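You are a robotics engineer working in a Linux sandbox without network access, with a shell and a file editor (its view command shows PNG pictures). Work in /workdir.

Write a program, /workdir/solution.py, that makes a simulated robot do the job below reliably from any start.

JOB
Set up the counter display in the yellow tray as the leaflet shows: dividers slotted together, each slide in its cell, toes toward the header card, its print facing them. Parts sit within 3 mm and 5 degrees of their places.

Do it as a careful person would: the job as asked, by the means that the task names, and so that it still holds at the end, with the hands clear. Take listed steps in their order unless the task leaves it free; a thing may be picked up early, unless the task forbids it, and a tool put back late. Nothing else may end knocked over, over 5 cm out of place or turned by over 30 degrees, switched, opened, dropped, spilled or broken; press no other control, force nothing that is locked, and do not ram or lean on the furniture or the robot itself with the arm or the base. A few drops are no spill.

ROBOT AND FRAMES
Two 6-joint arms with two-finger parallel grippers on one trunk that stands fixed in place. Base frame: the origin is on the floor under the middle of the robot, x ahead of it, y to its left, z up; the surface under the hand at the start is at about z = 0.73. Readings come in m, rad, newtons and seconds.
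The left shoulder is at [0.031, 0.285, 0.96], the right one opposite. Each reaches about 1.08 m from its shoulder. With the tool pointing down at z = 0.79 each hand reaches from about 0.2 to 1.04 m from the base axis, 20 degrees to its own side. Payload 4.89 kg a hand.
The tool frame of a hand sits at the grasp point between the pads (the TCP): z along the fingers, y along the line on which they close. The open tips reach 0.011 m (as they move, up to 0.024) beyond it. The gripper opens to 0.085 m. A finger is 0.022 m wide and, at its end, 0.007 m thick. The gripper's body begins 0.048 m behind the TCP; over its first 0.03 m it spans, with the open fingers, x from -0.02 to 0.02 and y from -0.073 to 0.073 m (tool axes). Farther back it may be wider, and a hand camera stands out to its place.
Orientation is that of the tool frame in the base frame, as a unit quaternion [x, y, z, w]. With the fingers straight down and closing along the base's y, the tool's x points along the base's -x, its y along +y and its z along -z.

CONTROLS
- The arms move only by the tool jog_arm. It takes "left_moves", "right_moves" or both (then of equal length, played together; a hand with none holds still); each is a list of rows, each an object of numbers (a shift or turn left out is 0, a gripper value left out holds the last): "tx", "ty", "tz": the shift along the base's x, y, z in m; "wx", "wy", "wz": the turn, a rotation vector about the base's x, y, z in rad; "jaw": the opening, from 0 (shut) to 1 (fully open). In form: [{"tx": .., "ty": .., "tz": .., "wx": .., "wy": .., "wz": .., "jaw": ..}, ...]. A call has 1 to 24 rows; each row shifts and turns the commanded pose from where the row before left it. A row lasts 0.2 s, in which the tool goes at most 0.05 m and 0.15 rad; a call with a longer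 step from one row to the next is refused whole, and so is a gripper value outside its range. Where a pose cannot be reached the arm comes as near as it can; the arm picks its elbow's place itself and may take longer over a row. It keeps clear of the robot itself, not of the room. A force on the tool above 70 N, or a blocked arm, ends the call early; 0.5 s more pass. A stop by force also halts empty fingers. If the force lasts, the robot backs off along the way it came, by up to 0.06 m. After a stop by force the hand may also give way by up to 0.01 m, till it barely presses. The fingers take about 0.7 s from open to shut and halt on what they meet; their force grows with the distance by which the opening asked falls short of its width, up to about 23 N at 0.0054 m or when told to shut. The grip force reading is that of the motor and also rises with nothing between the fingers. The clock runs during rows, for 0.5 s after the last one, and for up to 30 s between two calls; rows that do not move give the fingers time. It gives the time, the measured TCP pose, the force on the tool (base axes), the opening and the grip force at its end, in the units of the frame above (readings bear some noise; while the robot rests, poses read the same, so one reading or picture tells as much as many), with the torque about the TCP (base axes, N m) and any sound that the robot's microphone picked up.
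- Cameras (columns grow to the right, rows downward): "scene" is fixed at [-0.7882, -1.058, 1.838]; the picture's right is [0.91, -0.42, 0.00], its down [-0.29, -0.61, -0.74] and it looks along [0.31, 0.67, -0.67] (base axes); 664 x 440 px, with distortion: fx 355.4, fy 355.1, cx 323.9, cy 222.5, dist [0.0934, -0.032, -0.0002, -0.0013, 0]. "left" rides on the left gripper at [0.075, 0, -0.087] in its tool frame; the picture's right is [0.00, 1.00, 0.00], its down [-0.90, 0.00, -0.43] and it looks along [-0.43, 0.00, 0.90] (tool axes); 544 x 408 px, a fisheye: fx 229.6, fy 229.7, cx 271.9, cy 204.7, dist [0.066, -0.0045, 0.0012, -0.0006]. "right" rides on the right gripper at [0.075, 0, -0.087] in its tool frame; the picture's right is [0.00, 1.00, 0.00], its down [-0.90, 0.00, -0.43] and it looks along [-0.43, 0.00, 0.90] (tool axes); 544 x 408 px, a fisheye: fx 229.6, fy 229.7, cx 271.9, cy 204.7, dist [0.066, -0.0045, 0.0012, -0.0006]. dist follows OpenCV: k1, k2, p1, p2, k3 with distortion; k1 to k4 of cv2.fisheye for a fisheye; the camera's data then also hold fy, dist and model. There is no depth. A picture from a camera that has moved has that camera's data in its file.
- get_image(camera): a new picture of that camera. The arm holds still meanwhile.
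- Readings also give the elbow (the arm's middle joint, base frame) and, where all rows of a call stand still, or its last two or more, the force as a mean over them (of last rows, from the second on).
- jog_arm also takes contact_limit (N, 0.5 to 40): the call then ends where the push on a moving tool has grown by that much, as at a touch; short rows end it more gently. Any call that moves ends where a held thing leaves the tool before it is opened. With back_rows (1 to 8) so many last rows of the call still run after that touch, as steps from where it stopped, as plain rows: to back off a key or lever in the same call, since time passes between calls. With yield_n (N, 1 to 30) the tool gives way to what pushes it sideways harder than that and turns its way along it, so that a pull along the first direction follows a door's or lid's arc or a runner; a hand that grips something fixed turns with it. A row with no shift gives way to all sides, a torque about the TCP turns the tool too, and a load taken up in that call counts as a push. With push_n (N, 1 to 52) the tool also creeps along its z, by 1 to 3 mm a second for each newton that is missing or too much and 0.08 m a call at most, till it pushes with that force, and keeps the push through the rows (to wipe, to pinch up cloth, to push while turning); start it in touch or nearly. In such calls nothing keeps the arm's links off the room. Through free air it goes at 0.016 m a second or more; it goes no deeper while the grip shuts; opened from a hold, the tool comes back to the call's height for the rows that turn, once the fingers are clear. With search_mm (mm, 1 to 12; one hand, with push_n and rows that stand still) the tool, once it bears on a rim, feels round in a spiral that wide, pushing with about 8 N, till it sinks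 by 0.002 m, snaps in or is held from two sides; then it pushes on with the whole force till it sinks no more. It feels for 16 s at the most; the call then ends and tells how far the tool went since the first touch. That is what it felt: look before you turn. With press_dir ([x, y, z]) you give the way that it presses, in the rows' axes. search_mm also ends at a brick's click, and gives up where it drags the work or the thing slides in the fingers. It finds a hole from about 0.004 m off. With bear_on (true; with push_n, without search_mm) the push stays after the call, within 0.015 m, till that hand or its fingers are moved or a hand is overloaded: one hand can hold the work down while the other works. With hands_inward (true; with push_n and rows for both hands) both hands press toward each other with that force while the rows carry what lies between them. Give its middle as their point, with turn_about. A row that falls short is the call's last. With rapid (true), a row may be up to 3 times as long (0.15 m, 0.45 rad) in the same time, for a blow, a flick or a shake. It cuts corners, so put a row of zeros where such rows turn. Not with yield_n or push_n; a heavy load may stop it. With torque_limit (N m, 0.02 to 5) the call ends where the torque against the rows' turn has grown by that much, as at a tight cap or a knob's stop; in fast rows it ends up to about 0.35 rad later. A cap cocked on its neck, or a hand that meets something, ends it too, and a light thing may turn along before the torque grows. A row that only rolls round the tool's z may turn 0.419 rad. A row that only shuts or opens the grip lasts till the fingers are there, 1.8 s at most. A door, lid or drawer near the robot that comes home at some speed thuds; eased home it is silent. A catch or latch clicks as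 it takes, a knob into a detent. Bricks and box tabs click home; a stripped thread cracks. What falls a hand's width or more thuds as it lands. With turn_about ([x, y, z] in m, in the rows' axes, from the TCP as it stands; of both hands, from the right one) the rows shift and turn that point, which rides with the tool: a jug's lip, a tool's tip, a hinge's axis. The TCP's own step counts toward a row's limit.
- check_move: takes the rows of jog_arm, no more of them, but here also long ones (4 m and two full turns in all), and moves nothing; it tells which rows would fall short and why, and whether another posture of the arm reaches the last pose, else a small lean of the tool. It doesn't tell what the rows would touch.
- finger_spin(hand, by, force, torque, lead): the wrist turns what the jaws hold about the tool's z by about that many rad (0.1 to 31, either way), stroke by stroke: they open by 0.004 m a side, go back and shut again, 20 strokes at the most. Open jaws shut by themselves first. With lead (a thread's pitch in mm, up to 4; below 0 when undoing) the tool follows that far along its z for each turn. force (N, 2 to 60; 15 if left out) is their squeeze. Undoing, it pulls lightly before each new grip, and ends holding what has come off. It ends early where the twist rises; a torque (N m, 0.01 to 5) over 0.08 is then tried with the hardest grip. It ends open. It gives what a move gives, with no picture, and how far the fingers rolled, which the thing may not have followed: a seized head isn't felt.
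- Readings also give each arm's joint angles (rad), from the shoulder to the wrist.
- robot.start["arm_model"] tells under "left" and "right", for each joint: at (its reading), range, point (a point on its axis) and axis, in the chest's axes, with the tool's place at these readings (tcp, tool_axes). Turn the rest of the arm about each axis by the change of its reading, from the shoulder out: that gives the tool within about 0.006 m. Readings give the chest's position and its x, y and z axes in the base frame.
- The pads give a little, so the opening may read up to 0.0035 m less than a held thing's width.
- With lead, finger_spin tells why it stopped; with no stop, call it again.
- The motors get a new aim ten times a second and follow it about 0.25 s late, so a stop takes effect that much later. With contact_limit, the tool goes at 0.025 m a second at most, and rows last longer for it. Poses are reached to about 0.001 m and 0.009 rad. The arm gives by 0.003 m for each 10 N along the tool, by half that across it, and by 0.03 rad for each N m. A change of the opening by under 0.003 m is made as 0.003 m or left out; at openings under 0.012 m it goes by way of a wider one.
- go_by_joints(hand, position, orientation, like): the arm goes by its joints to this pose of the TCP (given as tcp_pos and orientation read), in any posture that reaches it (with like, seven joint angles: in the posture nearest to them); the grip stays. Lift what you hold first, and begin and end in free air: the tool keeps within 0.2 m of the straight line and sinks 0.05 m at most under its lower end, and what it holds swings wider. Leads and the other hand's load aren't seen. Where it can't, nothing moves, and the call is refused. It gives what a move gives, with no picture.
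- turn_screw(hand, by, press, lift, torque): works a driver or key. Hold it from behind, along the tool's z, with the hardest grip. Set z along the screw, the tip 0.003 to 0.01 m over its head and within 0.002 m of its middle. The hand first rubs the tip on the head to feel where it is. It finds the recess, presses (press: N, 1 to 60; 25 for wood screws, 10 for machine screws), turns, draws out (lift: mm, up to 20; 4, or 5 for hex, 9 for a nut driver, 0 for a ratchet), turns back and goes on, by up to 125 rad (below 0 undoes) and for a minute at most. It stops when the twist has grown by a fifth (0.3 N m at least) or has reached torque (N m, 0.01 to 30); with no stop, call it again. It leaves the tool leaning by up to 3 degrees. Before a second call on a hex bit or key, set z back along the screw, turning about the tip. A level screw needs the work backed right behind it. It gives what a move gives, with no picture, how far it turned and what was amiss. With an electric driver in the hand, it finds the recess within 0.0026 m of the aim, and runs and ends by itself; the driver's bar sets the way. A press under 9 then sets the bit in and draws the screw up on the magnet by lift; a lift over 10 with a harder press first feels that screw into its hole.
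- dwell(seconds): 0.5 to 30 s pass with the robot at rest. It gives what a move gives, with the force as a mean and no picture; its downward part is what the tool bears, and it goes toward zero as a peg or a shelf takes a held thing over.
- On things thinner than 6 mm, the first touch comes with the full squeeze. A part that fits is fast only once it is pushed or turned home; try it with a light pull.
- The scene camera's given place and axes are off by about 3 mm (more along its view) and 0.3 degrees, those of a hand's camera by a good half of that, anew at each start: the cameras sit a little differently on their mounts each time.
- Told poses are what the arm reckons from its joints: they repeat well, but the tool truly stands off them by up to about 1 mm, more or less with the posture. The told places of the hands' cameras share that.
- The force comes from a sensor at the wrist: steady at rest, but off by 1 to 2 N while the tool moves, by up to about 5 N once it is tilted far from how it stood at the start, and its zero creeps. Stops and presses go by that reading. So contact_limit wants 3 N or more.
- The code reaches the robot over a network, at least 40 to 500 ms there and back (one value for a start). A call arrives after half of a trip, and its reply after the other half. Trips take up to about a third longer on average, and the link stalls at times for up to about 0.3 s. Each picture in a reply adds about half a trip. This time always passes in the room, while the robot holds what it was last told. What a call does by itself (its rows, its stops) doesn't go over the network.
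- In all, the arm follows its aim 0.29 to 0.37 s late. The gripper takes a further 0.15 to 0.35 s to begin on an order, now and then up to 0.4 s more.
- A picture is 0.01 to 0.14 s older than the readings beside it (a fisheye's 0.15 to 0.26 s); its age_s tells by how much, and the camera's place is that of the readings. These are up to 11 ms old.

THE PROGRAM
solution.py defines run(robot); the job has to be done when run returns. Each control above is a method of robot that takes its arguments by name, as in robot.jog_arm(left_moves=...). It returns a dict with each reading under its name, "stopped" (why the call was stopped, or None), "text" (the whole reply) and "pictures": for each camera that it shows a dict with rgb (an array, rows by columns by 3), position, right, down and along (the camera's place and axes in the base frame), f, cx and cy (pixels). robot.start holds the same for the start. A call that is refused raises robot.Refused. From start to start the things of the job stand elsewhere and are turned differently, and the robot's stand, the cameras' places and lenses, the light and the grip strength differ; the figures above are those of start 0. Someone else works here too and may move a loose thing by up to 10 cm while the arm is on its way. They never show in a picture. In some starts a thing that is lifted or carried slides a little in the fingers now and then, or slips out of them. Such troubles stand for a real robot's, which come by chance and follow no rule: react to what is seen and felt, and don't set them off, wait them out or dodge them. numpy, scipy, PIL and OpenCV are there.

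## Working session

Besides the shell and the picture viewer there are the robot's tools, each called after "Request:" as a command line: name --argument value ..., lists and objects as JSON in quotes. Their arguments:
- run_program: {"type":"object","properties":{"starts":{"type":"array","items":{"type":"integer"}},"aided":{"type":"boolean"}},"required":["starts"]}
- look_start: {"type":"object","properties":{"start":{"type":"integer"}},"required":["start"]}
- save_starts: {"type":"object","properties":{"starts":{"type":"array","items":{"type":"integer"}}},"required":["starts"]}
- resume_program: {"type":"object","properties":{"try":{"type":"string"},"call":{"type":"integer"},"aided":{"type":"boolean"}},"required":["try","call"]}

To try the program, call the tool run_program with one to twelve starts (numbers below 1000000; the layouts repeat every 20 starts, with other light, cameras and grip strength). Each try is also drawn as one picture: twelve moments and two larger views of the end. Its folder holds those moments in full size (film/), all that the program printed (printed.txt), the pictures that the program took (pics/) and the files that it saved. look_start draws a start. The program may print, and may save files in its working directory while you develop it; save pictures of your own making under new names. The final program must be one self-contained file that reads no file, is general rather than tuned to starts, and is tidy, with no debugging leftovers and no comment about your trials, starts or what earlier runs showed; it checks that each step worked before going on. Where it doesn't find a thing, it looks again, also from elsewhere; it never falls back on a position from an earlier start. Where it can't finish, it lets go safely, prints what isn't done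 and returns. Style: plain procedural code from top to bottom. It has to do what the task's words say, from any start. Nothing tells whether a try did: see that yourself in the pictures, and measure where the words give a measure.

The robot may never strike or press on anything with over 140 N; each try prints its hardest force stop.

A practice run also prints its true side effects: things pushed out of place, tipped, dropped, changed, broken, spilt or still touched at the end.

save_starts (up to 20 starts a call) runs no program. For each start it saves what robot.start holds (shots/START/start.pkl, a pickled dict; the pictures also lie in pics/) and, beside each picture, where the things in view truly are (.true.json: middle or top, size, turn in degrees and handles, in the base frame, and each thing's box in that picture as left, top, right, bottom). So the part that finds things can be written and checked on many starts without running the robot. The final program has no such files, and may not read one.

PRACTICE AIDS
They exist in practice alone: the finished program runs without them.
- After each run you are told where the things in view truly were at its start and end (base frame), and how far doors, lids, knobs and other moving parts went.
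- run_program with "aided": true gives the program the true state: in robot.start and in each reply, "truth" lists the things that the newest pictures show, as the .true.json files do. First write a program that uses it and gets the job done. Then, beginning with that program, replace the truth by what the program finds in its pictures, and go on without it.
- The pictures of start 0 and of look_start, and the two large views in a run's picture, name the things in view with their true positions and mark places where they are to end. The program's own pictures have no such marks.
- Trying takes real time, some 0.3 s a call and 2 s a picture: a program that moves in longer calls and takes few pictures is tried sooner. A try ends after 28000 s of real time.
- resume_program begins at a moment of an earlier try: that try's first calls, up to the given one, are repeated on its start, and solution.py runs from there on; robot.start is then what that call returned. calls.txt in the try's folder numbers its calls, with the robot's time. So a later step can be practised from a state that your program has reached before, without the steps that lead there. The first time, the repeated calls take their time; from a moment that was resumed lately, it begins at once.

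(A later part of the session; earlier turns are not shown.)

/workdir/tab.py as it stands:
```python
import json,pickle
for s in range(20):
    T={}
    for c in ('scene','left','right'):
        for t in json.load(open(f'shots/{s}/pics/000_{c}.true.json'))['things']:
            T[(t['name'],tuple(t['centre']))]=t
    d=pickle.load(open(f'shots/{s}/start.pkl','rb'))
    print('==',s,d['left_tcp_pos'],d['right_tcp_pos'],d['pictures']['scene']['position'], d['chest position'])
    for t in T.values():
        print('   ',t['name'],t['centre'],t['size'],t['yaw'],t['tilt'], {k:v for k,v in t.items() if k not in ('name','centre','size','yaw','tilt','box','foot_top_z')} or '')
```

```bash
cd /workdir; python3 tab.py | tail -n +191 | grep -v "one-slot"; python3 - <<'E'
import pickle,cv2,numpy as np
for grp in range(2):
  for c in ('right','left'):
    ims=[]
    for s in range(grp*10,grp*10+10):
        d=pickle.load(open(f'shots/{s}/start.pkl','rb'))
        im=d['pictures'][c]['rgb'][:,:,::-1].copy()
        cv2.putText(im,str(s),(5,20),0,0.7,(0,255,255),2)
        ims.append(im)
    ims+= [np.zeros_like(ims[0])]*2
    cv2.imwrite(f'/tmp/m_{c}{grp}.png',np.vstack([np.hstack(ims[i*3:i*3+3]) for i in range(4)]))
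E
```

```text
    pink slide [0.749, -0.469, 0.752] [0.053, 0.134, 0.044] -90.0 0 
    pink slide [0.509, -0.208, 0.752] [0.053, 0.134, 0.044] 83.0 0 
    orange slide [0.577, -0.473, 0.752] [0.053, 0.134, 0.044] -86.0 0 
    orange slide [0.681, -0.206, 0.752] [0.053, 0.134, 0.044] -84.0 0 
    green slide [0.557, -0.287, 0.752] [0.053, 0.134, 0.044] -89.0 0 
    green slide [0.716, -0.383, 0.752] [0.053, 0.134, 0.044] -86.0 0 
    card stand [0.733, 0.276, 0.741] [0.192, 0.22, 0.022] -73.0 0 
    leaflet [0.955, -0.147, 0.863] [0.42, 0.193, 0.265] -99.0 0 
== 12 [0.7176, 0.3699, 0.9866] [0.6335, -0.2633, 1.0416] [-0.3627 -1.363   1.4651] [-0.0, 0.0002, 0.9601]
    display tray [0.74, 0.089, 0.756] [0.279, 0.307, 0.052] -92.0 0 
    three-slot divider [0.756, 0.371, 0.755] [0.272, 0.003, 0.034] 6.0 0 
    header card [0.749, 0.443, 0.805] [0.27, 0.003, 0.135] 6.0 3 
    blue slide [0.759, -0.197, 0.752] [0.053, 0.134, 0.044] -90.0 0 
    blue slide [0.587, -0.284, 0.752] [0.053, 0.134, 0.044] -94.0 0 
    pink slide [0.792, -0.363, 0.752] [0.053, 0.134, 0.044] -87.0 0 
    pink slide [0.589, -0.103, 0.752] [0.053, 0.134, 0.044] -92.0 0 
    orange slide [0.633, -0.395, 0.752] [0.053, 0.134, 0.044] -92.0 0 
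    orange slide [0.782, -0.117, 0.752] [0.053, 0.134, 0.044] -92.0 0 
    green slide [0.576, -0.198, 0.752] [0.053, 0.134, 0.044] -96.0 0 
    green slide [0.831, -0.282, 0.752] [0.053, 0.134, 0.044] 97.0 0 
    card stand [0.756, 0.371, 0.741] [0.192, 0.22, 0.022] -84.0 0 
    orange sole layer [0.785, 0.644, 0.745] [0.059, 0.149, 0.006] -90.0 0 
== 13 [0.7035, 0.3342, 0.9922] [0.6703, -0.2655, 1.0445] [-0.1593 -1.2728  1.6994] [0.0002, 0.0001, 0.96]
    display tray [0.833, 0.092, 0.756] [0.279, 0.307, 0.052] 89.0 0 
    three-slot divider [0.822, 0.356, 0.755] [0.272, 0.003, 0.034] 4.0 0 
    header card [0.817, 0.429, 0.805] [0.27, 0.003, 0.135] 4.0 3 
    blue slide [0.894, -0.189, 0.752] [0.053, 0.134, 0.044] -91.0 0 
    blue slide [0.685, -0.278, 0.752] [0.053, 0.134, 0.044] -93.0 0 
    pink slide [0.89, -0.364, 0.752] [0.053, 0.134, 0.044] -96.0 0 
    pink slide [0.689, -0.103, 0.752] [0.053, 0.134, 0.044] -84.0 0 
    orange slide [0.707, -0.38, 0.752] [0.053, 0.134, 0.044] -59.0 0 
    orange slide [0.863, -0.115, 0.752] [0.053, 0.134, 0.044] -94.0 0 
    green slide [0.684, -0.187, 0.752] [0.053, 0.134, 0.044] -98.0 0 
    green slide [0.838, -0.273, 0.752] [0.053, 0.134, 0.044] -94.0 0 
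    card stand [0.822, 0.356, 0.741] [0.192, 0.22, 0.022] -86.0 0 
    yellow sole layer [0.705, 0.644, 0.745] [0.059, 0.149, 0.006] -90.0 0 
== 14 [0.6611, 0.4031, 1.0374] [0.7252, -0.3167, 1.004] [-1.155  -1.4364  2.1948] [-0.0001, -0.0001, 0.96]
    display tray [0.687, 0.132, 0.756] [0.279, 0.307, 0.052] -88.0 0 
    three-slot divider [0.683, 0.425, 0.755] [0.272, 0.003, 0.034] 3.0 0 
    header card [0.679, 0.498, 0.805] [0.27, 0.003, 0.135] 3.0 3 
    blue slide [0.776, -0.145, 0.752] [0.053, 0.134, 0.044] -93.0 0 
    blue slide [0.615, -0.236, 0.752] [0.053, 0.134, 0.044] 93.0 0 
    pink slide [0.775, -0.323, 0.752] [0.053, 0.134, 0.044] -73.0 0 
    pink slide [0.6, -0.058, 0.752] [0.053, 0.134, 0.044] -88.0 0 
    orange slide [0.599, -0.334, 0.752] [0.053, 0.134, 0.044] -96.0 0 
    orange slide [0.765, -0.064, 0.752] [0.053, 0.134, 0.044] -88.0 0 
    green slide [0.588, -0.134, 0.752] [0.053, 0.134, 0.044] -93.0 0 
    green slide [0.772, -0.223, 0.752] [0.053, 0.134, 0.044] -86.0 0 
    card stand [0.683, 0.425, 0.741] [0.192, 0.22, 0.022] -87.0 0 
    leaflet [1.014, -0.084, 0.863] [0.42, 0.193, 0.265] -106.0 0 
== 15 [0.5771, 0.1551, 1.0198] [0.6326, -0.4856, 1.0501] [-1.0606 -1.036   1.7809] [-0.0, -0.0, 0.96]
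    display tray [0.669, -0.058, 0.756] [0.279, 0.307, 0.052] -86.0 0 
    three-slot divider [0.754, 0.234, 0.755] [0.272, 0.003, 0.034] 16.0 0 
    header card [0.734, 0.304, 0.805] [0.27, 0.003, 0.135] 16.0 3 
    blue slide [0.798, -0.367, 0.752] [0.053, 0.134, 0.044] -87.0 0 
    blue slide [0.605, -0.431, 0.752] [0.053, 0.134, 0.044] -93.0 0 
    pink slide [0.878, -0.554, 0.752] [0.053, 0.134, 0.044] 79.0 0 
    pink slide [0.6, -0.258, 0.752] [0.053, 0.134, 0.044] -88.0 0 
    orange slide [0.57, -0.534, 0.752] [0.053, 0.134, 0.044] -93.0 0 
    orange slide [0.797, -0.26, 0.752] [0.053, 0.134, 0.044] -88.0 0 
    green slide [0.636, -0.354, 0.752] [0.053, 0.134, 0.044] -90.0 0 
    green slide [0.787, -0.461, 0.752] [0.053, 0.134, 0.044] -84.0 0 
    card stand [0.754, 0.234, 0.741] [0.192, 0.22, 0.022] -74.0 0 
    yellow sole layer [0.605, 0.494, 0.745] [0.059, 0.149, 0.006] -90.0 0 
== 16 [0.516, 0.2174, 1.0581] [0.5625, -0.2419, 0.984] [ 0.2092 -0.9109  2.079 ] [0.0, -0.0001, 0.9599]
    display tray [0.758, 0.082, 0.756] [0.279, 0.307, 0.052] -92.0 0 
    three-slot divider [0.725, 0.372, 0.755] [0.272, 0.003, 0.034] 15.0 0 
    header card [0.706, 0.443, 0.805] [0.27, 0.003, 0.135] 15.0 3 
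    blue slide [0.913, -0.189, 0.752] [0.053, 0.134, 0.044] -84.0 0 
    blue slide [0.651, -0.272, 0.752] [0.053, 0.134, 0.044] -75.0 0 
    pink slide [0.806, -0.361, 0.752] [0.053, 0.134, 0.044] -89.0 0 
    pink slide [0.65, -0.108, 0.752] [0.053, 0.134, 0.044] -88.0 0 
    orange slide [0.625, -0.374, 0.752] [0.053, 0.134, 0.044] -102.0 0 
    orange slide [0.827, -0.106, 0.752] [0.053, 0.134, 0.044] -89.0 0 
    green slide [0.631, -0.181, 0.752] [0.053, 0.134, 0.044] 89.0 0 
    green slide [0.813, -0.282, 0.752] [0.053, 0.134, 0.044] -82.0 0 
    card stand [0.725, 0.372, 0.741] [0.192, 0.22, 0.022] -75.0 0 
== 17 [0.54, 0.1484, 1.0582] [0.6318, -0.373, 1.0701] [-0.3726  1.2475  1.7427] [-0.0, -0.0001, 0.9598]
    display tray [0.84, 0.006, 0.756] [0.279, 0.307, 0.052] -89.0 0 
    three-slot divider [0.77, 0.31, 0.755] [0.272, 0.003, 0.034] -18.0 0 
    header card [0.792, 0.38, 0.805] [0.27, 0.003, 0.135] -18.0 3 
    blue slide [0.92, -0.295, 0.752] [0.053, 0.134, 0.044] -92.0 0 
    blue slide [0.717, -0.379, 0.752] [0.053, 0.134, 0.044] -93.0 0 
    pink slide [0.966, -0.482, 0.752] [0.053, 0.134, 0.044] -91.0 0 
    pink slide [0.701, -0.203, 0.752] [0.053, 0.134, 0.044] -92.0 0 
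    orange slide [0.72, -0.464, 0.752] [0.053, 0.134, 0.044] -91.0 0 
    orange slide [0.934, -0.217, 0.752] [0.053, 0.134, 0.044] -88.0 0 
    green slide [0.7, -0.296, 0.752] [0.053, 0.134, 0.044] -95.0 0 
    green slide [0.892, -0.375, 0.752] [0.053, 0.134, 0.044] -91.0 0 
    card stand [0.77, 0.31, 0.741] [0.192, 0.22, 0.022] -108.0 0 
== 18 [0.5415, 0.1457, 1.0583] [0.5357, -0.3004, 1.0067] [-0.431  -1.2948  2.2883] [0.0, -0.0001, 0.9598]
    display tray [0.691, 0.041, 0.756] [0.279, 0.307, 0.052] -86.0 0 
    three-slot divider [0.729, 0.364, 0.755] [0.272, 0.003, 0.034] 10.0 0 
    header card [0.716, 0.436, 0.805] [0.27, 0.003, 0.135] 10.0 3 
    blue slide [0.784, -0.243, 0.752] [0.053, 0.134, 0.044] -91.0 0 
    blue slide [0.58, -0.327, 0.752] [0.053, 0.134, 0.044] -94.0 0 
    pink slide [0.814, -0.453, 0.752] [0.053, 0.134, 0.044] 101.0 0 
    pink slide [0.614, -0.156, 0.752] [0.053, 0.134, 0.044] -86.0 0 
    orange slide [0.579, -0.427, 0.752] [0.053, 0.134, 0.044] 108.0 0 
    orange slide [0.772, -0.171, 0.752] [0.053, 0.134, 0.044] -92.0 0 
    green slide [0.605, -0.241, 0.752] [0.053, 0.134, 0.044] -90.0 0 
    green slide [0.872, -0.365, 0.752] [0.053, 0.134, 0.044] 85.0 0 
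    card stand [0.729, 0.364, 0.741] [0.192, 0.22, 0.022] -80.0 0 
== 19 [0.5836, 0.2547, 1.0126] [0.6647, -0.2337, 0.9863] [0.178  0.8985 2.1525] [0.0001, -0.0, 0.9599]
    display tray [0.781, 0.083, 0.756] [0.279, 0.307, 0.052] -89.0 0 
    three-slot divider [0.859, 0.372, 0.755] [0.272, 0.003, 0.034] 9.0 0 
    header card [0.847, 0.444, 0.805] [0.27, 0.003, 0.135] 9.0 3 
    blue slide [0.877, -0.201, 0.752] [0.053, 0.134, 0.044] -95.0 0 
    blue slide [0.691, -0.278, 0.752] [0.053, 0.134, 0.044] -86.0 0 
    pink slide [0.885, -0.36, 0.752] [0.053, 0.134, 0.044] -90.0 0 
    pink slide [0.716, -0.118, 0.752] [0.053, 0.134, 0.044] -92.0 0 
    orange slide [0.689, -0.375, 0.752] [0.053, 0.134, 0.044] -105.0 0 
    orange slide [0.901, -0.12, 0.752] [0.053, 0.134, 0.044] -93.0 0 
    green slide [0.694, -0.195, 0.752] [0.053, 0.134, 0.044] -92.0 0 
    green slide [0.897, -0.282, 0.752] [0.053, 0.134, 0.044] -83.0 0 
    card stand [0.859, 0.372, 0.741] [0.192, 0.22, 0.022] -81.0 0 
```

View /tmp/m_right0.png

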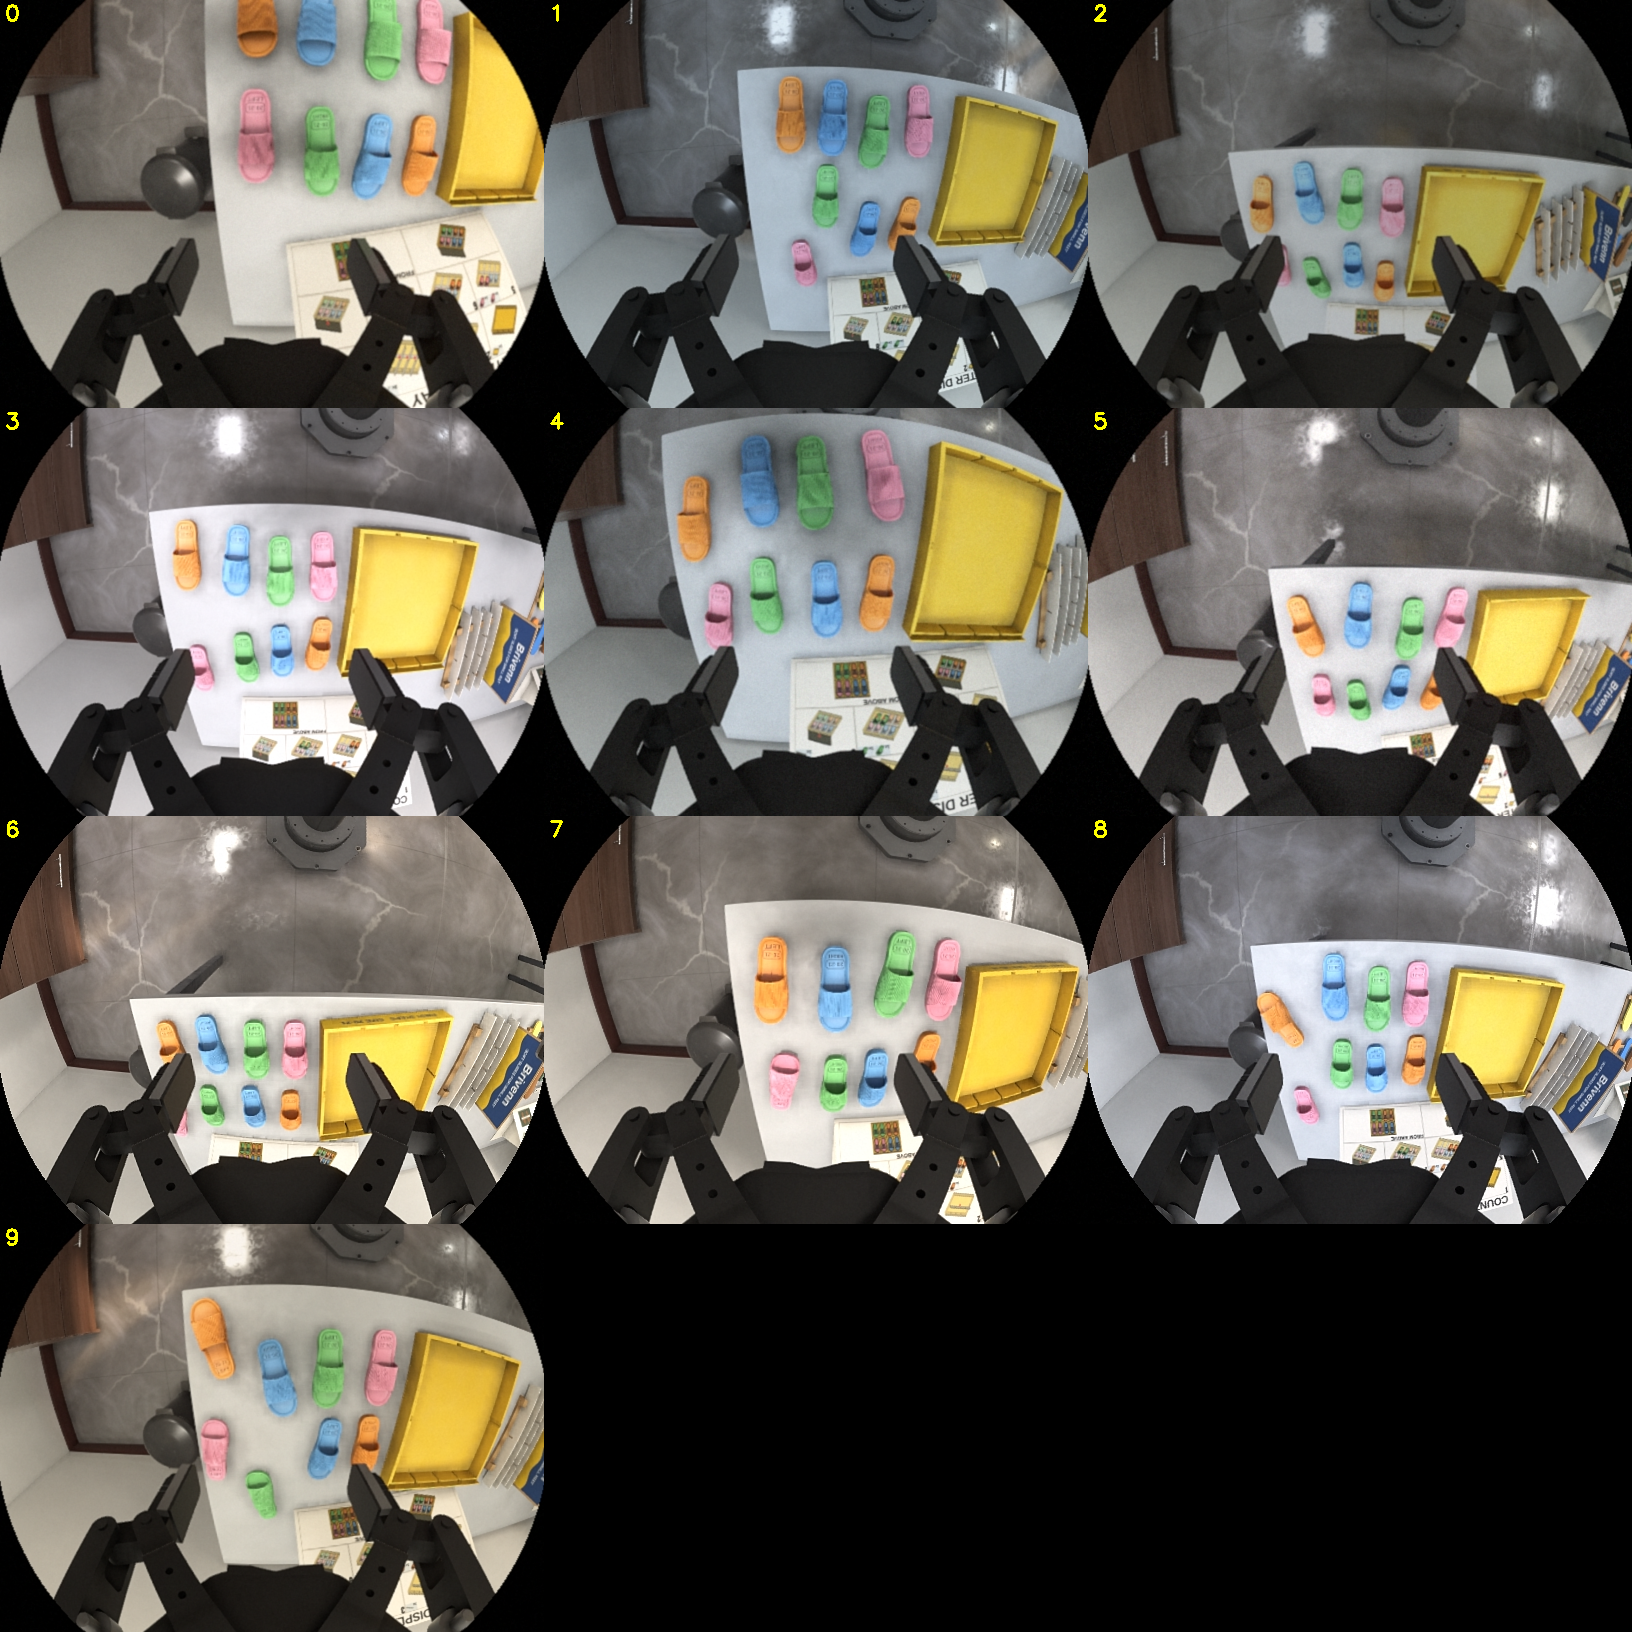

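View /tmp/m_left0.png

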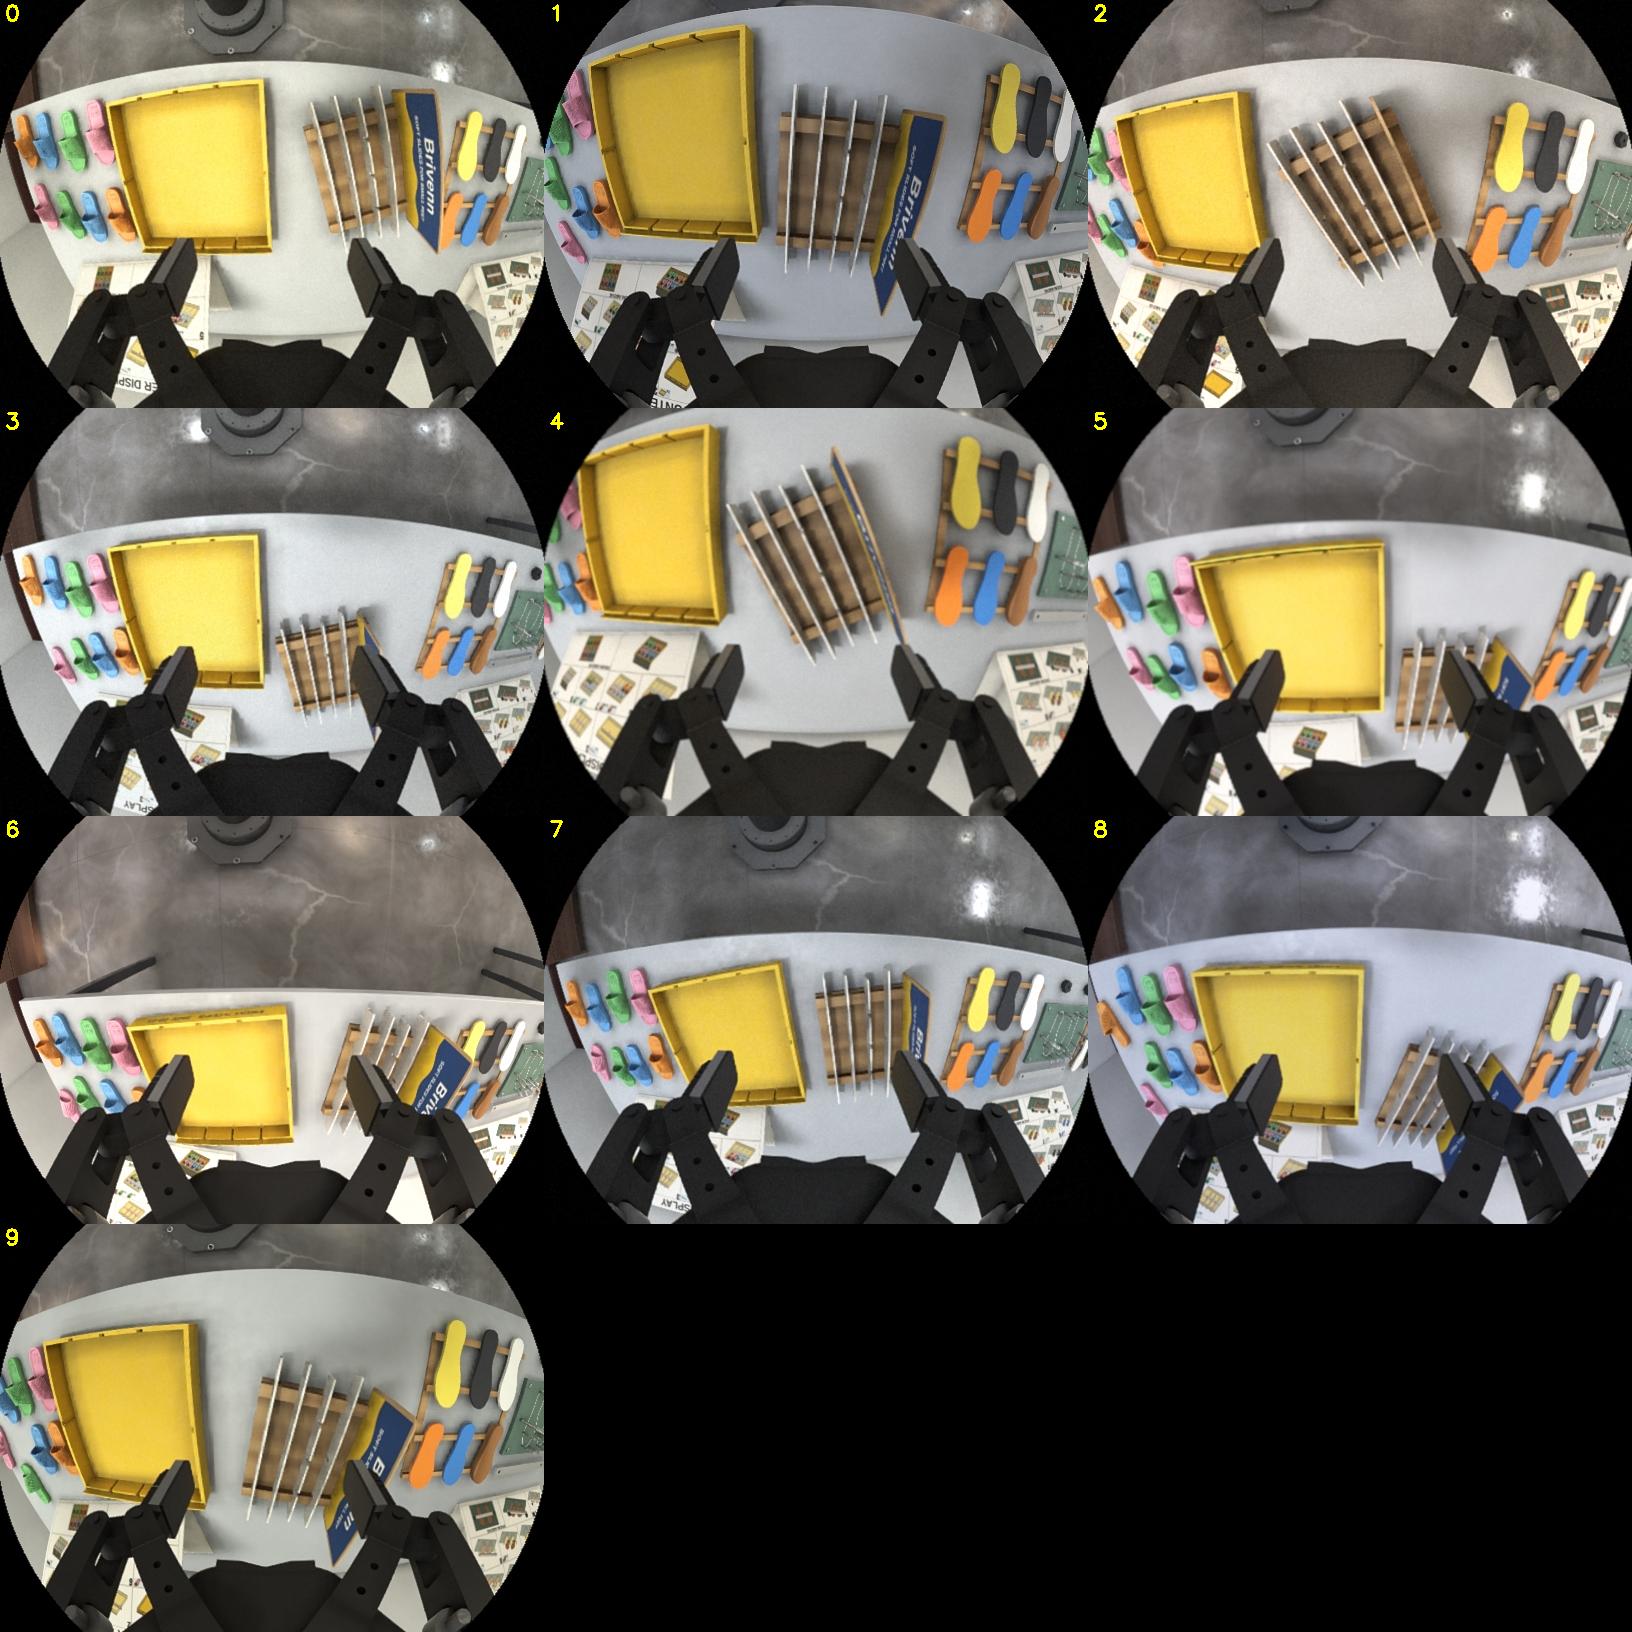

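```bash
mkdir -p /workdir/dev; cd /workdir; cat > dev/base.py <<'E'
import numpy as np, cv2, pickle
from scipy.spatial.transform import Rotation as Rot
ST={}
DOWN=np.array([[-1.,0,0],[0,1,0],[0,0,-1]])
def Rz(a): return Rot.from_euler('z',a,degrees=True).as_matrix()
def Ry(a): return Rot.from_euler('y',a,degrees=True).as_matrix()
def Rx(a): return Rot.from_euler('x',a,degrees=True).as_matrix()
def ori(yaw=0,pitch=0,roll=0): return Rz(yaw)@Ry(-pitch)@Rx(roll)@DOWN
def upd(r):
    for k,v in r.items():
        if k not in('pictures',): ST[k]=v
    return r
def pose(h): return np.array(ST[h+'_tcp_pos']),Rot.from_quat(ST[h+'_orientation']).as_matrix()
def rows_to(h,p,R,jaw=None,step=0.045,astep=0.14):
    p0,R0=pose(h)
    d=np.array(p)-p0; w=Rot.from_matrix(R@R0.T).as_rotvec()
    n=max(1,int(np.ceil(max(np.linalg.norm(d)/step,np.linalg.norm(w)/astep))))
    r=dict(zip(('tx','ty','tz','wx','wy','wz'),[float(x) for x in np.r_[d,w]/n]))
    if jaw is not None: r['jaw']=jaw
    return [dict(r) for _ in range(n)]
def go(robot,h,p,R,jaw=None,step=0.045,**kw):
    rows=rows_to(h,p,R,jaw,step)
    while rows:
        r=upd(robot.jog_arm(**{h+'_moves':rows[:24]},**kw)); rows=rows[24:]
        if r['stopped']: print('STOP',r['stopped']); break
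    p1,R1=pose(h)
    print(h,'t',ST['time'],'at',p1,'err mm',np.round((p1-p)*1000,1),'rot',np.round(np.degrees(Rot.from_matrix(R1@R.T).as_rotvec()),2),'F',ST[h+'_contact_force'],'w',ST[h+'_grip_width'], list(r.get('pictures',{})))
    return r
CAM=np.array([0.075,0,-0.087])
def cam_at(robot,h,c,R,**kw):
    return go(robot,h,np.array(c)-R@CAM,R,**kw)
def snap(robot,h,name):
    r=upd(robot.get_image(camera=h))
    pickle.dump({k:v for k,v in r.items()},open(name+'.pkl','wb'))
    return r['pictures'][h]
def thing(name,k=0): return [t for t in (ST['truth']['things'] if isinstance(ST['truth'],dict) else ST['truth']) if t['name']==name][k]
E
cat > dev/e1.py <<'E'
def run(robot):
    upd(robot.start)
    print(robot.start['truth'])
    L=thing('leaflet'); c=np.array(L['centre']); yaw=L['yaw']+90
    T=thing('display tray'); S=thing('card stand')
    go(robot,'left',[0.5,0.35,1.05],ori())
    n=Rz(yaw)@np.array([-0.89,0,0.45]); u=Rz(yaw)@np.array([0,1.,0]); v=np.cross(n,u)*-1
    print(n,u,v)
    r=cam_at(robot,'right',c+n*0.3,ori(yaw,55)); print(r['text'])
    snap(robot,'right','leaf0')
    k=1
    for dv in (0.07,-0.03):
        for du in (-0.12,0,0.12):
            cam_at(robot,'right',c+n*0.17+u*du+v*dv,ori(yaw,52)); snap(robot,'right','leaf%d'%k); k+=1
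    go(robot,'right',[0.55,-0.35,1.05],ori())
    t=np.array(T['centre']); ty=T['yaw']+90
    cam_at(robot,'left',[t[0],t[1],1.0],ori(ty,0)); snap(robot,'left','tray0')
    cam_at(robot,'left',[t[0]+0.05,t[1],0.92],ori(ty,0)); snap(robot,'left','tray1')
    cam_at(robot,'left',[t[0]+0.1,t[1],0.92],ori(ty,0)); snap(robot,'left','tray2')
    cam_at(robot,'left',[t[0]-0.12,t[1],0.92],ori(ty,0)); snap(robot,'left','tray3')
    cam_at(robot,'left',[t[0],t[1]+0.08,0.92],ori(ty+90,0)); snap(robot,'left','tray4')
    s=np.array(S['centre']); sy=S['yaw']+90
    cam_at(robot,'left',s+Rz(sy)@[0,-0.2,0.2],ori(sy+90,25)); snap(robot,'left','stand0')
    cam_at(robot,'left',s+Rz(sy)@[0,-0.1,0.26],ori(sy+90,0)); snap(robot,'left','stand1')
    cam_at(robot,'left',s+Rz(sy)@[0,-0.05,0.26],ori(sy,0)); snap(robot,'left','stand2')
    cam_at(robot,'left',s+Rz(sy)@[-0.25,-0.0,0.2],ori(sy,20)); snap(robot,'left','stand3')
E
cat dev/base.py dev/e1.py > solution.py
```

```text
(no output)
```

Request:
run_program --starts '[0]' --aided true

```text
start 0: the program ran to its end; ended at 46 s after 34 calls; force stops 0; side effects: none; picture: runs/003_start0/film.png
truly, at the start (base frame, m): display tray middle [0.579, 0.034, 0.756], turned -88.0 degrees; three-slot divider middle [0.572, 0.358, 0.755], turned 18.0 degrees; one-slot divider middle [0.56, 0.394, 0.755], turned 18.0 degrees; one-slot divider middle [0.583, 0.322, 0.755], turned 18.0 degrees; one-slot divider middle [0.595, 0.286, 0.755], turned 18.0 degrees; header card middle [0.549, 0.427, 0.805], turned 18.0 degrees; blue slide middle [0.677, -0.242, 0.752], turned -93.0 degrees; blue slide middle [0.483, -0.337, 0.752], turned -92.0 degrees; pink slide middle [0.65, -0.419, 0.752], turned -90.0 degrees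; pink slide middle [0.486, -0.161, 0.752], turned -85.0 degrees; orange slide middle [0.473, -0.417, 0.752], turned -86.0 degrees; orange slide middle [0.67, -0.158, 0.752], turned -87.0 degrees; green slide middle [0.494, -0.244, 0.752], turned -88.0 degrees; green slide middle [0.672, -0.324, 0.752], turned -84.0 degrees; card stand middle [0.572, 0.358, 0.741], turned -72.0 degrees; leaflet middle [0.896, -0.149, 0.863], turned -81.0 degrees
truly, at the end (base frame, m): display tray middle [0.579, 0.034, 0.756], turned -88.0 degrees; three-slot divider middle [0.572, 0.358, 0.755], turned 18.0 degrees; one-slot divider middle [0.56, 0.394, 0.755], turned 18.0 degrees; one-slot divider middle [0.583, 0.322, 0.755], turned 18.0 degrees; one-slot divider middle [0.595, 0.286, 0.755], turned 18.0 degrees; header card middle [0.549, 0.427, 0.805], turned 18.0 degrees; blue slide middle [0.677, -0.242, 0.752], turned -93.0 degrees; blue slide middle [0.483, -0.337, 0.752], turned -92.0 degrees; pink slide middle [0.65, -0.419, 0.752], turned -90.0 degrees; pink slide middle [0.486, -0.161, 0.752], turned -85.0 degrees; orange slide middle [0.473, -0.417, 0.752], turned -86.0 degrees; orange slide middle [0.67, -0.158, 0.752], turned -87.0 degrees; green slide middle [0.494, -0.244, 0.752], turned -88.0 degrees; green slide middle [0.672, -0.324, 0.752], turned -84.0 degrees; card stand middle [0.572, 0.358, 0.741], turned -72.0 degrees; yellow sole layer middle [0.505, 0.594, 0.745], turned -90.0 degrees
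force: 0.1
left_joint angles: [-0.147, -0.133, 0.0, 1.934, 1.799, 1.573, -0.147]
left_elbow: [0.005, 0.4051, 1.381]
right_tcp_pos: [0.7451, -0.1726, 1.0096]
right_orientation: [-0.069, 0.886, 0.035, 0.457]
right_contact_force: [1.1, 1.0, 1.7]
right_torque: [-0.13, 0.31, -0.06]
right_grip_width: 0.0851
right_finger_force: 0.0
right_joint angles: [0.164, 0.443, 0.0, 1.908, 3.304, 1.58, 0.005]
right_elbow: [0.2391, -0.3829, 1.3441]
right joints allow a turn about the tool's z of: [2.967, -2.967]
chest position: [0.0001, 0.0001, 0.9599]
chest axes: [[1.0, 0.0001, 0.0], [-0.0001, 1.0, -0.0001], [0.0, 0.0001, 1.0]]
right t 6.5 at [ 0.9099 -0.2684  1.007 ] err mm [ 0.1 -0.1 -0.3] rot [ 0.36 -0.23 -0.02] F [0.5, 1.0, 0.8] w 0.0851 []
right t 8.6 at [ 0.891  -0.1504  1.0075] err mm [ 0.  -0.6  0.2] rot [-0.15 -0.27 -0.28] F [1.1, 0.5, 0.6] w 0.0851 []
right t 10.7 at [ 0.8722 -0.0311  1.0066] err mm [-0.   0.2 -0.7] rot [-0.12  0.09  0.39] F [0.7, 0.8, 1.5] w 0.0851 []
right t 13.3 at [ 0.865  -0.2748  0.9189] err mm [-0.3  0.6  0.6] rot [-0.06 -0.11  0.03] F [1.3, 1.4, 0.9] w 0.0851 []
right t 15.4 at [ 0.8471 -0.1568  0.9179] err mm [ 0.6  0.  -0.4] rot [-0.18  0.09 -0.02] F [1.3, 0.8, 1.1] w 0.0851 []
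right t 17.5 at [ 0.8275 -0.0386  0.9185] err mm [-0.3 -0.3  0.2] rot [ 0.34  0.03 -0.03] F [1.0, 0.2, 1.1] w 0.0851 []
right t 21.0 at [ 0.5501 -0.3495  1.0506] err mm [0.1 0.5 0.6] rot [ 0.   -0.23 -0.23] F [-0.4, 0.4, -0.2] w 0.0851 []
left t 23.8 at [0.6544 0.0362 0.9136] err mm [ 0.4 -0.4  0.6] rot [-0.    0.23 -0.17] F [0.1, 0.4, 0.3] w 0.0851 []
left t 25.9 at [0.7043 0.0372 0.833 ] err mm [ 0.3  0.6 -0. ] rot [-0.11 -0.12 -0.17] F [0.1, 0.5, -0.1] w 0.0851 []
left t 27.8 at [0.7541 0.0366 0.8329] err mm [ 0.1 -0.  -0.1] rot [-0.11 -0.12  0.52] F [-0.1, 0.2, -0.2] w 0.0851 []
left t 30.2 at [0.5338 0.0371 0.8331] err mm [-0.2  0.5  0.1] rot [-0.22 -0.35  0.06] F [0.3, 0.2, 0.4] w 0.0851 []
left t 34.1 at [0.5762 0.1894 0.8325] err mm [-0.2  0.4 -0.5] rot [-0.57  0.4  -0.38] F [0.1, 0.0, 0.5] w 0.0851 []
left t 36.4 at [0.6008 0.2669 0.8941] err mm [-0.6 -0.5  0.3] rot [ 0.26 -0.07  0.16] F [-0.7, 0.8, 0.3] w 0.0851 []
left t 38.6 at [0.5795 0.3336 0.9138] err mm [-0.2 -0.6 -0.2] rot [-0.07 -0.09 -0.18] F [0.4, 0.1, 0.1] w 0.0851 []
left t 42.5 at [0.6589 0.3343 0.9136] err mm [ 0.1  0.7 -0.4] rot [0.1  0.13 0.19] F [-0.6, 0.2, 0.9] w 0.0851 []
left t 45.1 at [0.4292 0.3117 0.8849] err mm [-0.4 -0.   0. ] rot [ 0.05 -0.41 -0.01] F [0.0, 0.6, 0.2] w 0.0851 []
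```

```bash
cd /workdir; ls runs/003_start0 runs/003_start0/*/; head -c 1500 runs/003_start0/printed.txt; cat > dev/mont.py <<'E'
import sys,pickle,cv2,numpy as np
def load(f):
    if f.endswith('.pkl'):
        d=pickle.load(open(f,'rb')); return list(d['pictures'].values())[0]['rgb'][:,:,::-1].copy()
    return cv2.imread(f)
out=sys.argv[1]; cols=int(sys.argv[2]); sc=float(sys.argv[3])
ims=[]
for f in sys.argv[4:]:
    im=load(f); im=cv2.resize(im,None,fx=sc,fy=sc,interpolation=cv2.INTER_CUBIC if sc>1 else cv2.INTER_AREA)
    cv2.putText(im,f.split('/')[-1][:-4],(3,14),0,0.5,(0,255,255),1); ims.append(im)
H=max(i.shape[0] for i in ims); W=max(i.shape[1] for i in ims)
ims=[np.pad(i,((0,H-i.shape[0]),(0,W-i.shape[1]),(0,0))) for i in ims]
while len(ims)%cols: ims.append(np.zeros_like(ims[0]))
cv2.imwrite(out,np.vstack([np.hstack(ims[i:i+cols]) for i in range(0,len(ims),cols)]))
E
```

```text
runs/003_start0:
calls.txt
film
film.png
leaf0.pkl
leaf1.pkl
leaf2.pkl
leaf3.pkl
leaf4.pkl
leaf5.pkl
leaf6.pkl
pics
printed.txt
solution.py
stand0.pkl
stand1.pkl
stand2.pkl
stand3.pkl
tray0.pkl
tray1.pkl
tray2.pkl
tray3.pkl
tray4.pkl

runs/003_start0/film/:
00_0s.png
01_6s.png
02_6s.png
03_13s.png
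04_21s.png
05_21s.png
06_26s.png
07_26s.png
08_34s.png
09_42s.png
10_42s.png
11_46s.png

runs/003_start0/pics/:
000_left.json
000_left.png
000_right.json
000_right.png
000_scene.json
000_scene.png
003_right.json
003_right.png
006_right.json
006_right.png
008_right.json
008_right.png
010_right.json
010_right.png
013_right.json
013_right.png
015_right.json
015_right.png
017_right.json
017_right.png
021_left.json
021_left.png
023_left.json
023_left.png
026_left.json
026_left.png
028_left.json
028_left.png
031_left.json
031_left.png
033_left.json
033_left.png
035_left.json
035_left.png
038_left.json
038_left.png
040_left.json
040_left.png
[{'name': 'display tray', 'centre': [0.579, 0.034, 0.756], 'size': [0.279, 0.307, 0.052], 'yaw': -88.0, 'tilt': 0, 'foot_top_z': [0.73, 0.782]}, {'name': 'three-slot divider', 'centre': [0.572, 0.358, 0.755], 'size': [0.272, 0.003, 0.034], 'yaw': 18.0, 'tilt': 0, 'foot_top_z': [0.738, 0.772]}, {'name': 'one-slot divider', 'centre': [0.56, 0.394, 0.755], 'size': [0.296, 0.003, 0.034], 'yaw': 18.0, 'tilt': 0, 'foot_top_z': [0.738, 0.772]}, {'name': 'one-slot divider', 'centre': [0.583, 0.322, 0.755], 'size': [0.296, 0.003, 0.034], 'yaw': 18.0, 'tilt': 0, 'foot_top_z': [0.738, 0.772]}, {'name': 'one-slot divider', 'centre': [0.595, 0.286, 0.755], 'size': [0.296, 0.003, 0.034], 'yaw': 18.0, 'tilt': 0, 'foot_top_z': [0.738, 0.772]}, {'name': 'header card', 'centre': [0.549, 0.427, 0.805], 'size': [0.27, 0.003, 0.135], 'yaw': 18.0, 'tilt': 3, 'foot_top_z': [0.738, 0.873]}, {'name': 'blue slide', 'centre': [0.677, -0.242, 0.752], 'size': [0.053, 0.134, 0.044], 'yaw': -93.0, 'tilt': 0, 'foot_top_z': [0.73, 0.774]}, {'name': 'blue slide', 'centre': [0.483, -0.337, 0.752], 'size': [0.053, 0.134, 0.044], 'yaw': -92.0, 'tilt': 0, 'foot_top_z': [0.73, 0.774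]}, {'name': 'pink slide', 'centre': [0.65, -0.419, 0.752], 'size': [0.053, 0.134, 0.044], 'yaw': -90.0, 'tilt': 0, 'foot_top_z': [0.73, 0.774]}, {'name': 'pink slide', 'centre': [0.486, -0.161, 0.752], 'size': [0.053, 0.134, 0.044], 'yaw': -85.0, 'tilt': 0, 'foot_top_z': [0.73, 0.774]}, {'name': 'orange slide', 'centre': [0.473, -0.417
```

View /workdir/runs/003_start0/film.png

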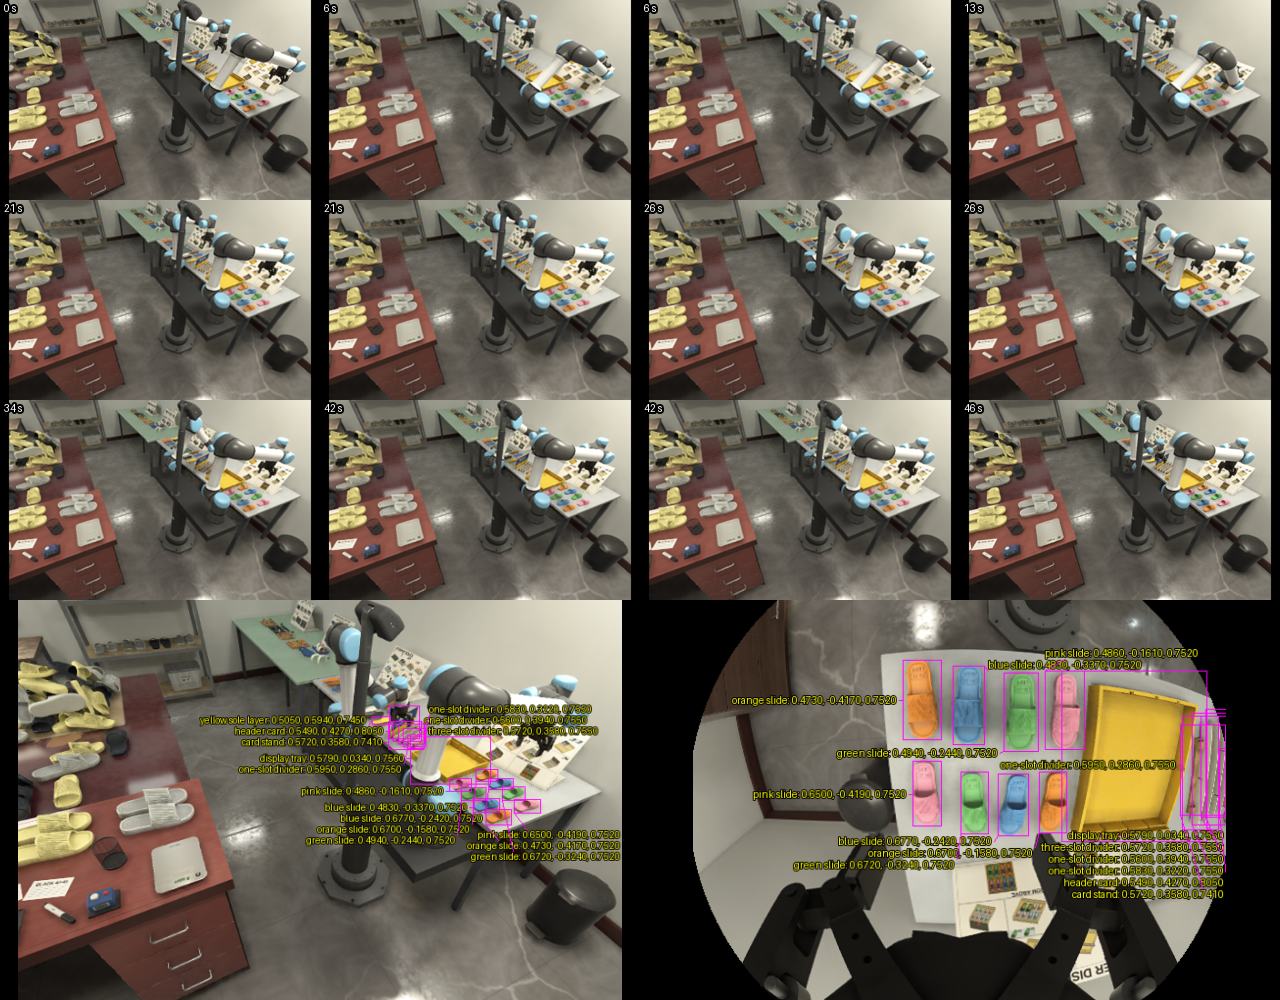

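```bash
cd /workdir; cat > dev/cam.py <<'E'
import numpy as np,cv2,pickle
def project(pic,P):
    d=np.asarray(P,float)-pic['position']
    x,y,z=d@pic['right'],d@pic['down'],d@pic['along']
    r=np.hypot(x,y)+1e-12; th=np.arctan2(r,z); k=pic['dist']
    td=th*(1+k[0]*th**2+k[1]*th**4+k[2]*th**6+k[3]*th**8)
    return np.stack([pic['cx']+pic['f']*td*x/r,pic['cy']+pic['fy']*td*y/r],-1)
def rays(pic,uv):
    uv=np.asarray(uv,float)
    a,b=(uv[...,0]-pic['cx'])/pic['f'],(uv[...,1]-pic['cy'])/pic['fy']
    td=np.hypot(a,b)+1e-12; th=td.copy(); k=pic['dist']
    for _ in range(8): th=td/(1+k[0]*th**2+k[1]*th**4+k[2]*th**6+k[3]*th**8)
    s=np.sin(th)/td
    return (a*s)[...,None]*pic['right']+(b*s)[...,None]*pic['down']+np.cos(th)[...,None]*pic['along']
def rect(pic,o,u,v,w,h,res):
    a=np.arange(-w/2,w/2,res); b=np.arange(-h/2,h/2,res)
    P=np.asarray(o)+a[None,:,None]*np.asarray(u)+b[:,None,None]*np.asarray(v)
    m=project(pic,P).astype(np.float32)
    return cv2.remap(pic['rgb'],m[...,0],m[...,1],cv2.INTER_CUBIC)
def lp(f): return list(pickle.load(open(f,'rb'))['pictures'].values())[0]
def save(f,im): cv2.imwrite(f,np.ascontiguousarray(im[:,:,::-1]))
E
python3 - <<'E'
import sys; sys.path.insert(0,'dev')
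from cam import *
R='runs/003_start0/'
c=np.array([0.896,-0.149,0.863]); a=np.radians(9)
n=np.array([-0.89*np.cos(a),-0.89*np.sin(a),0.45]); u=np.array([np.sin(a),-np.cos(a),0]); v=np.cross(u,n)
print(v)
ims=[rect(lp(R+'leaf%d.pkl'%k),c+n*0.02,u,v,0.46,0.34,0.0005) for k in range(7)]
save('/tmp/l0.png',np.vstack([np.hstack([ims[0],ims[2]]),np.hstack([ims[6],ims[4]])]))
save('/tmp/l1.png',np.vstack([np.hstack([ims[3],ims[1]]),np.hstack([ims[5],ims[5]])]))
E
```

```text
[-0.44445975 -0.07039551 -0.89      ]
```

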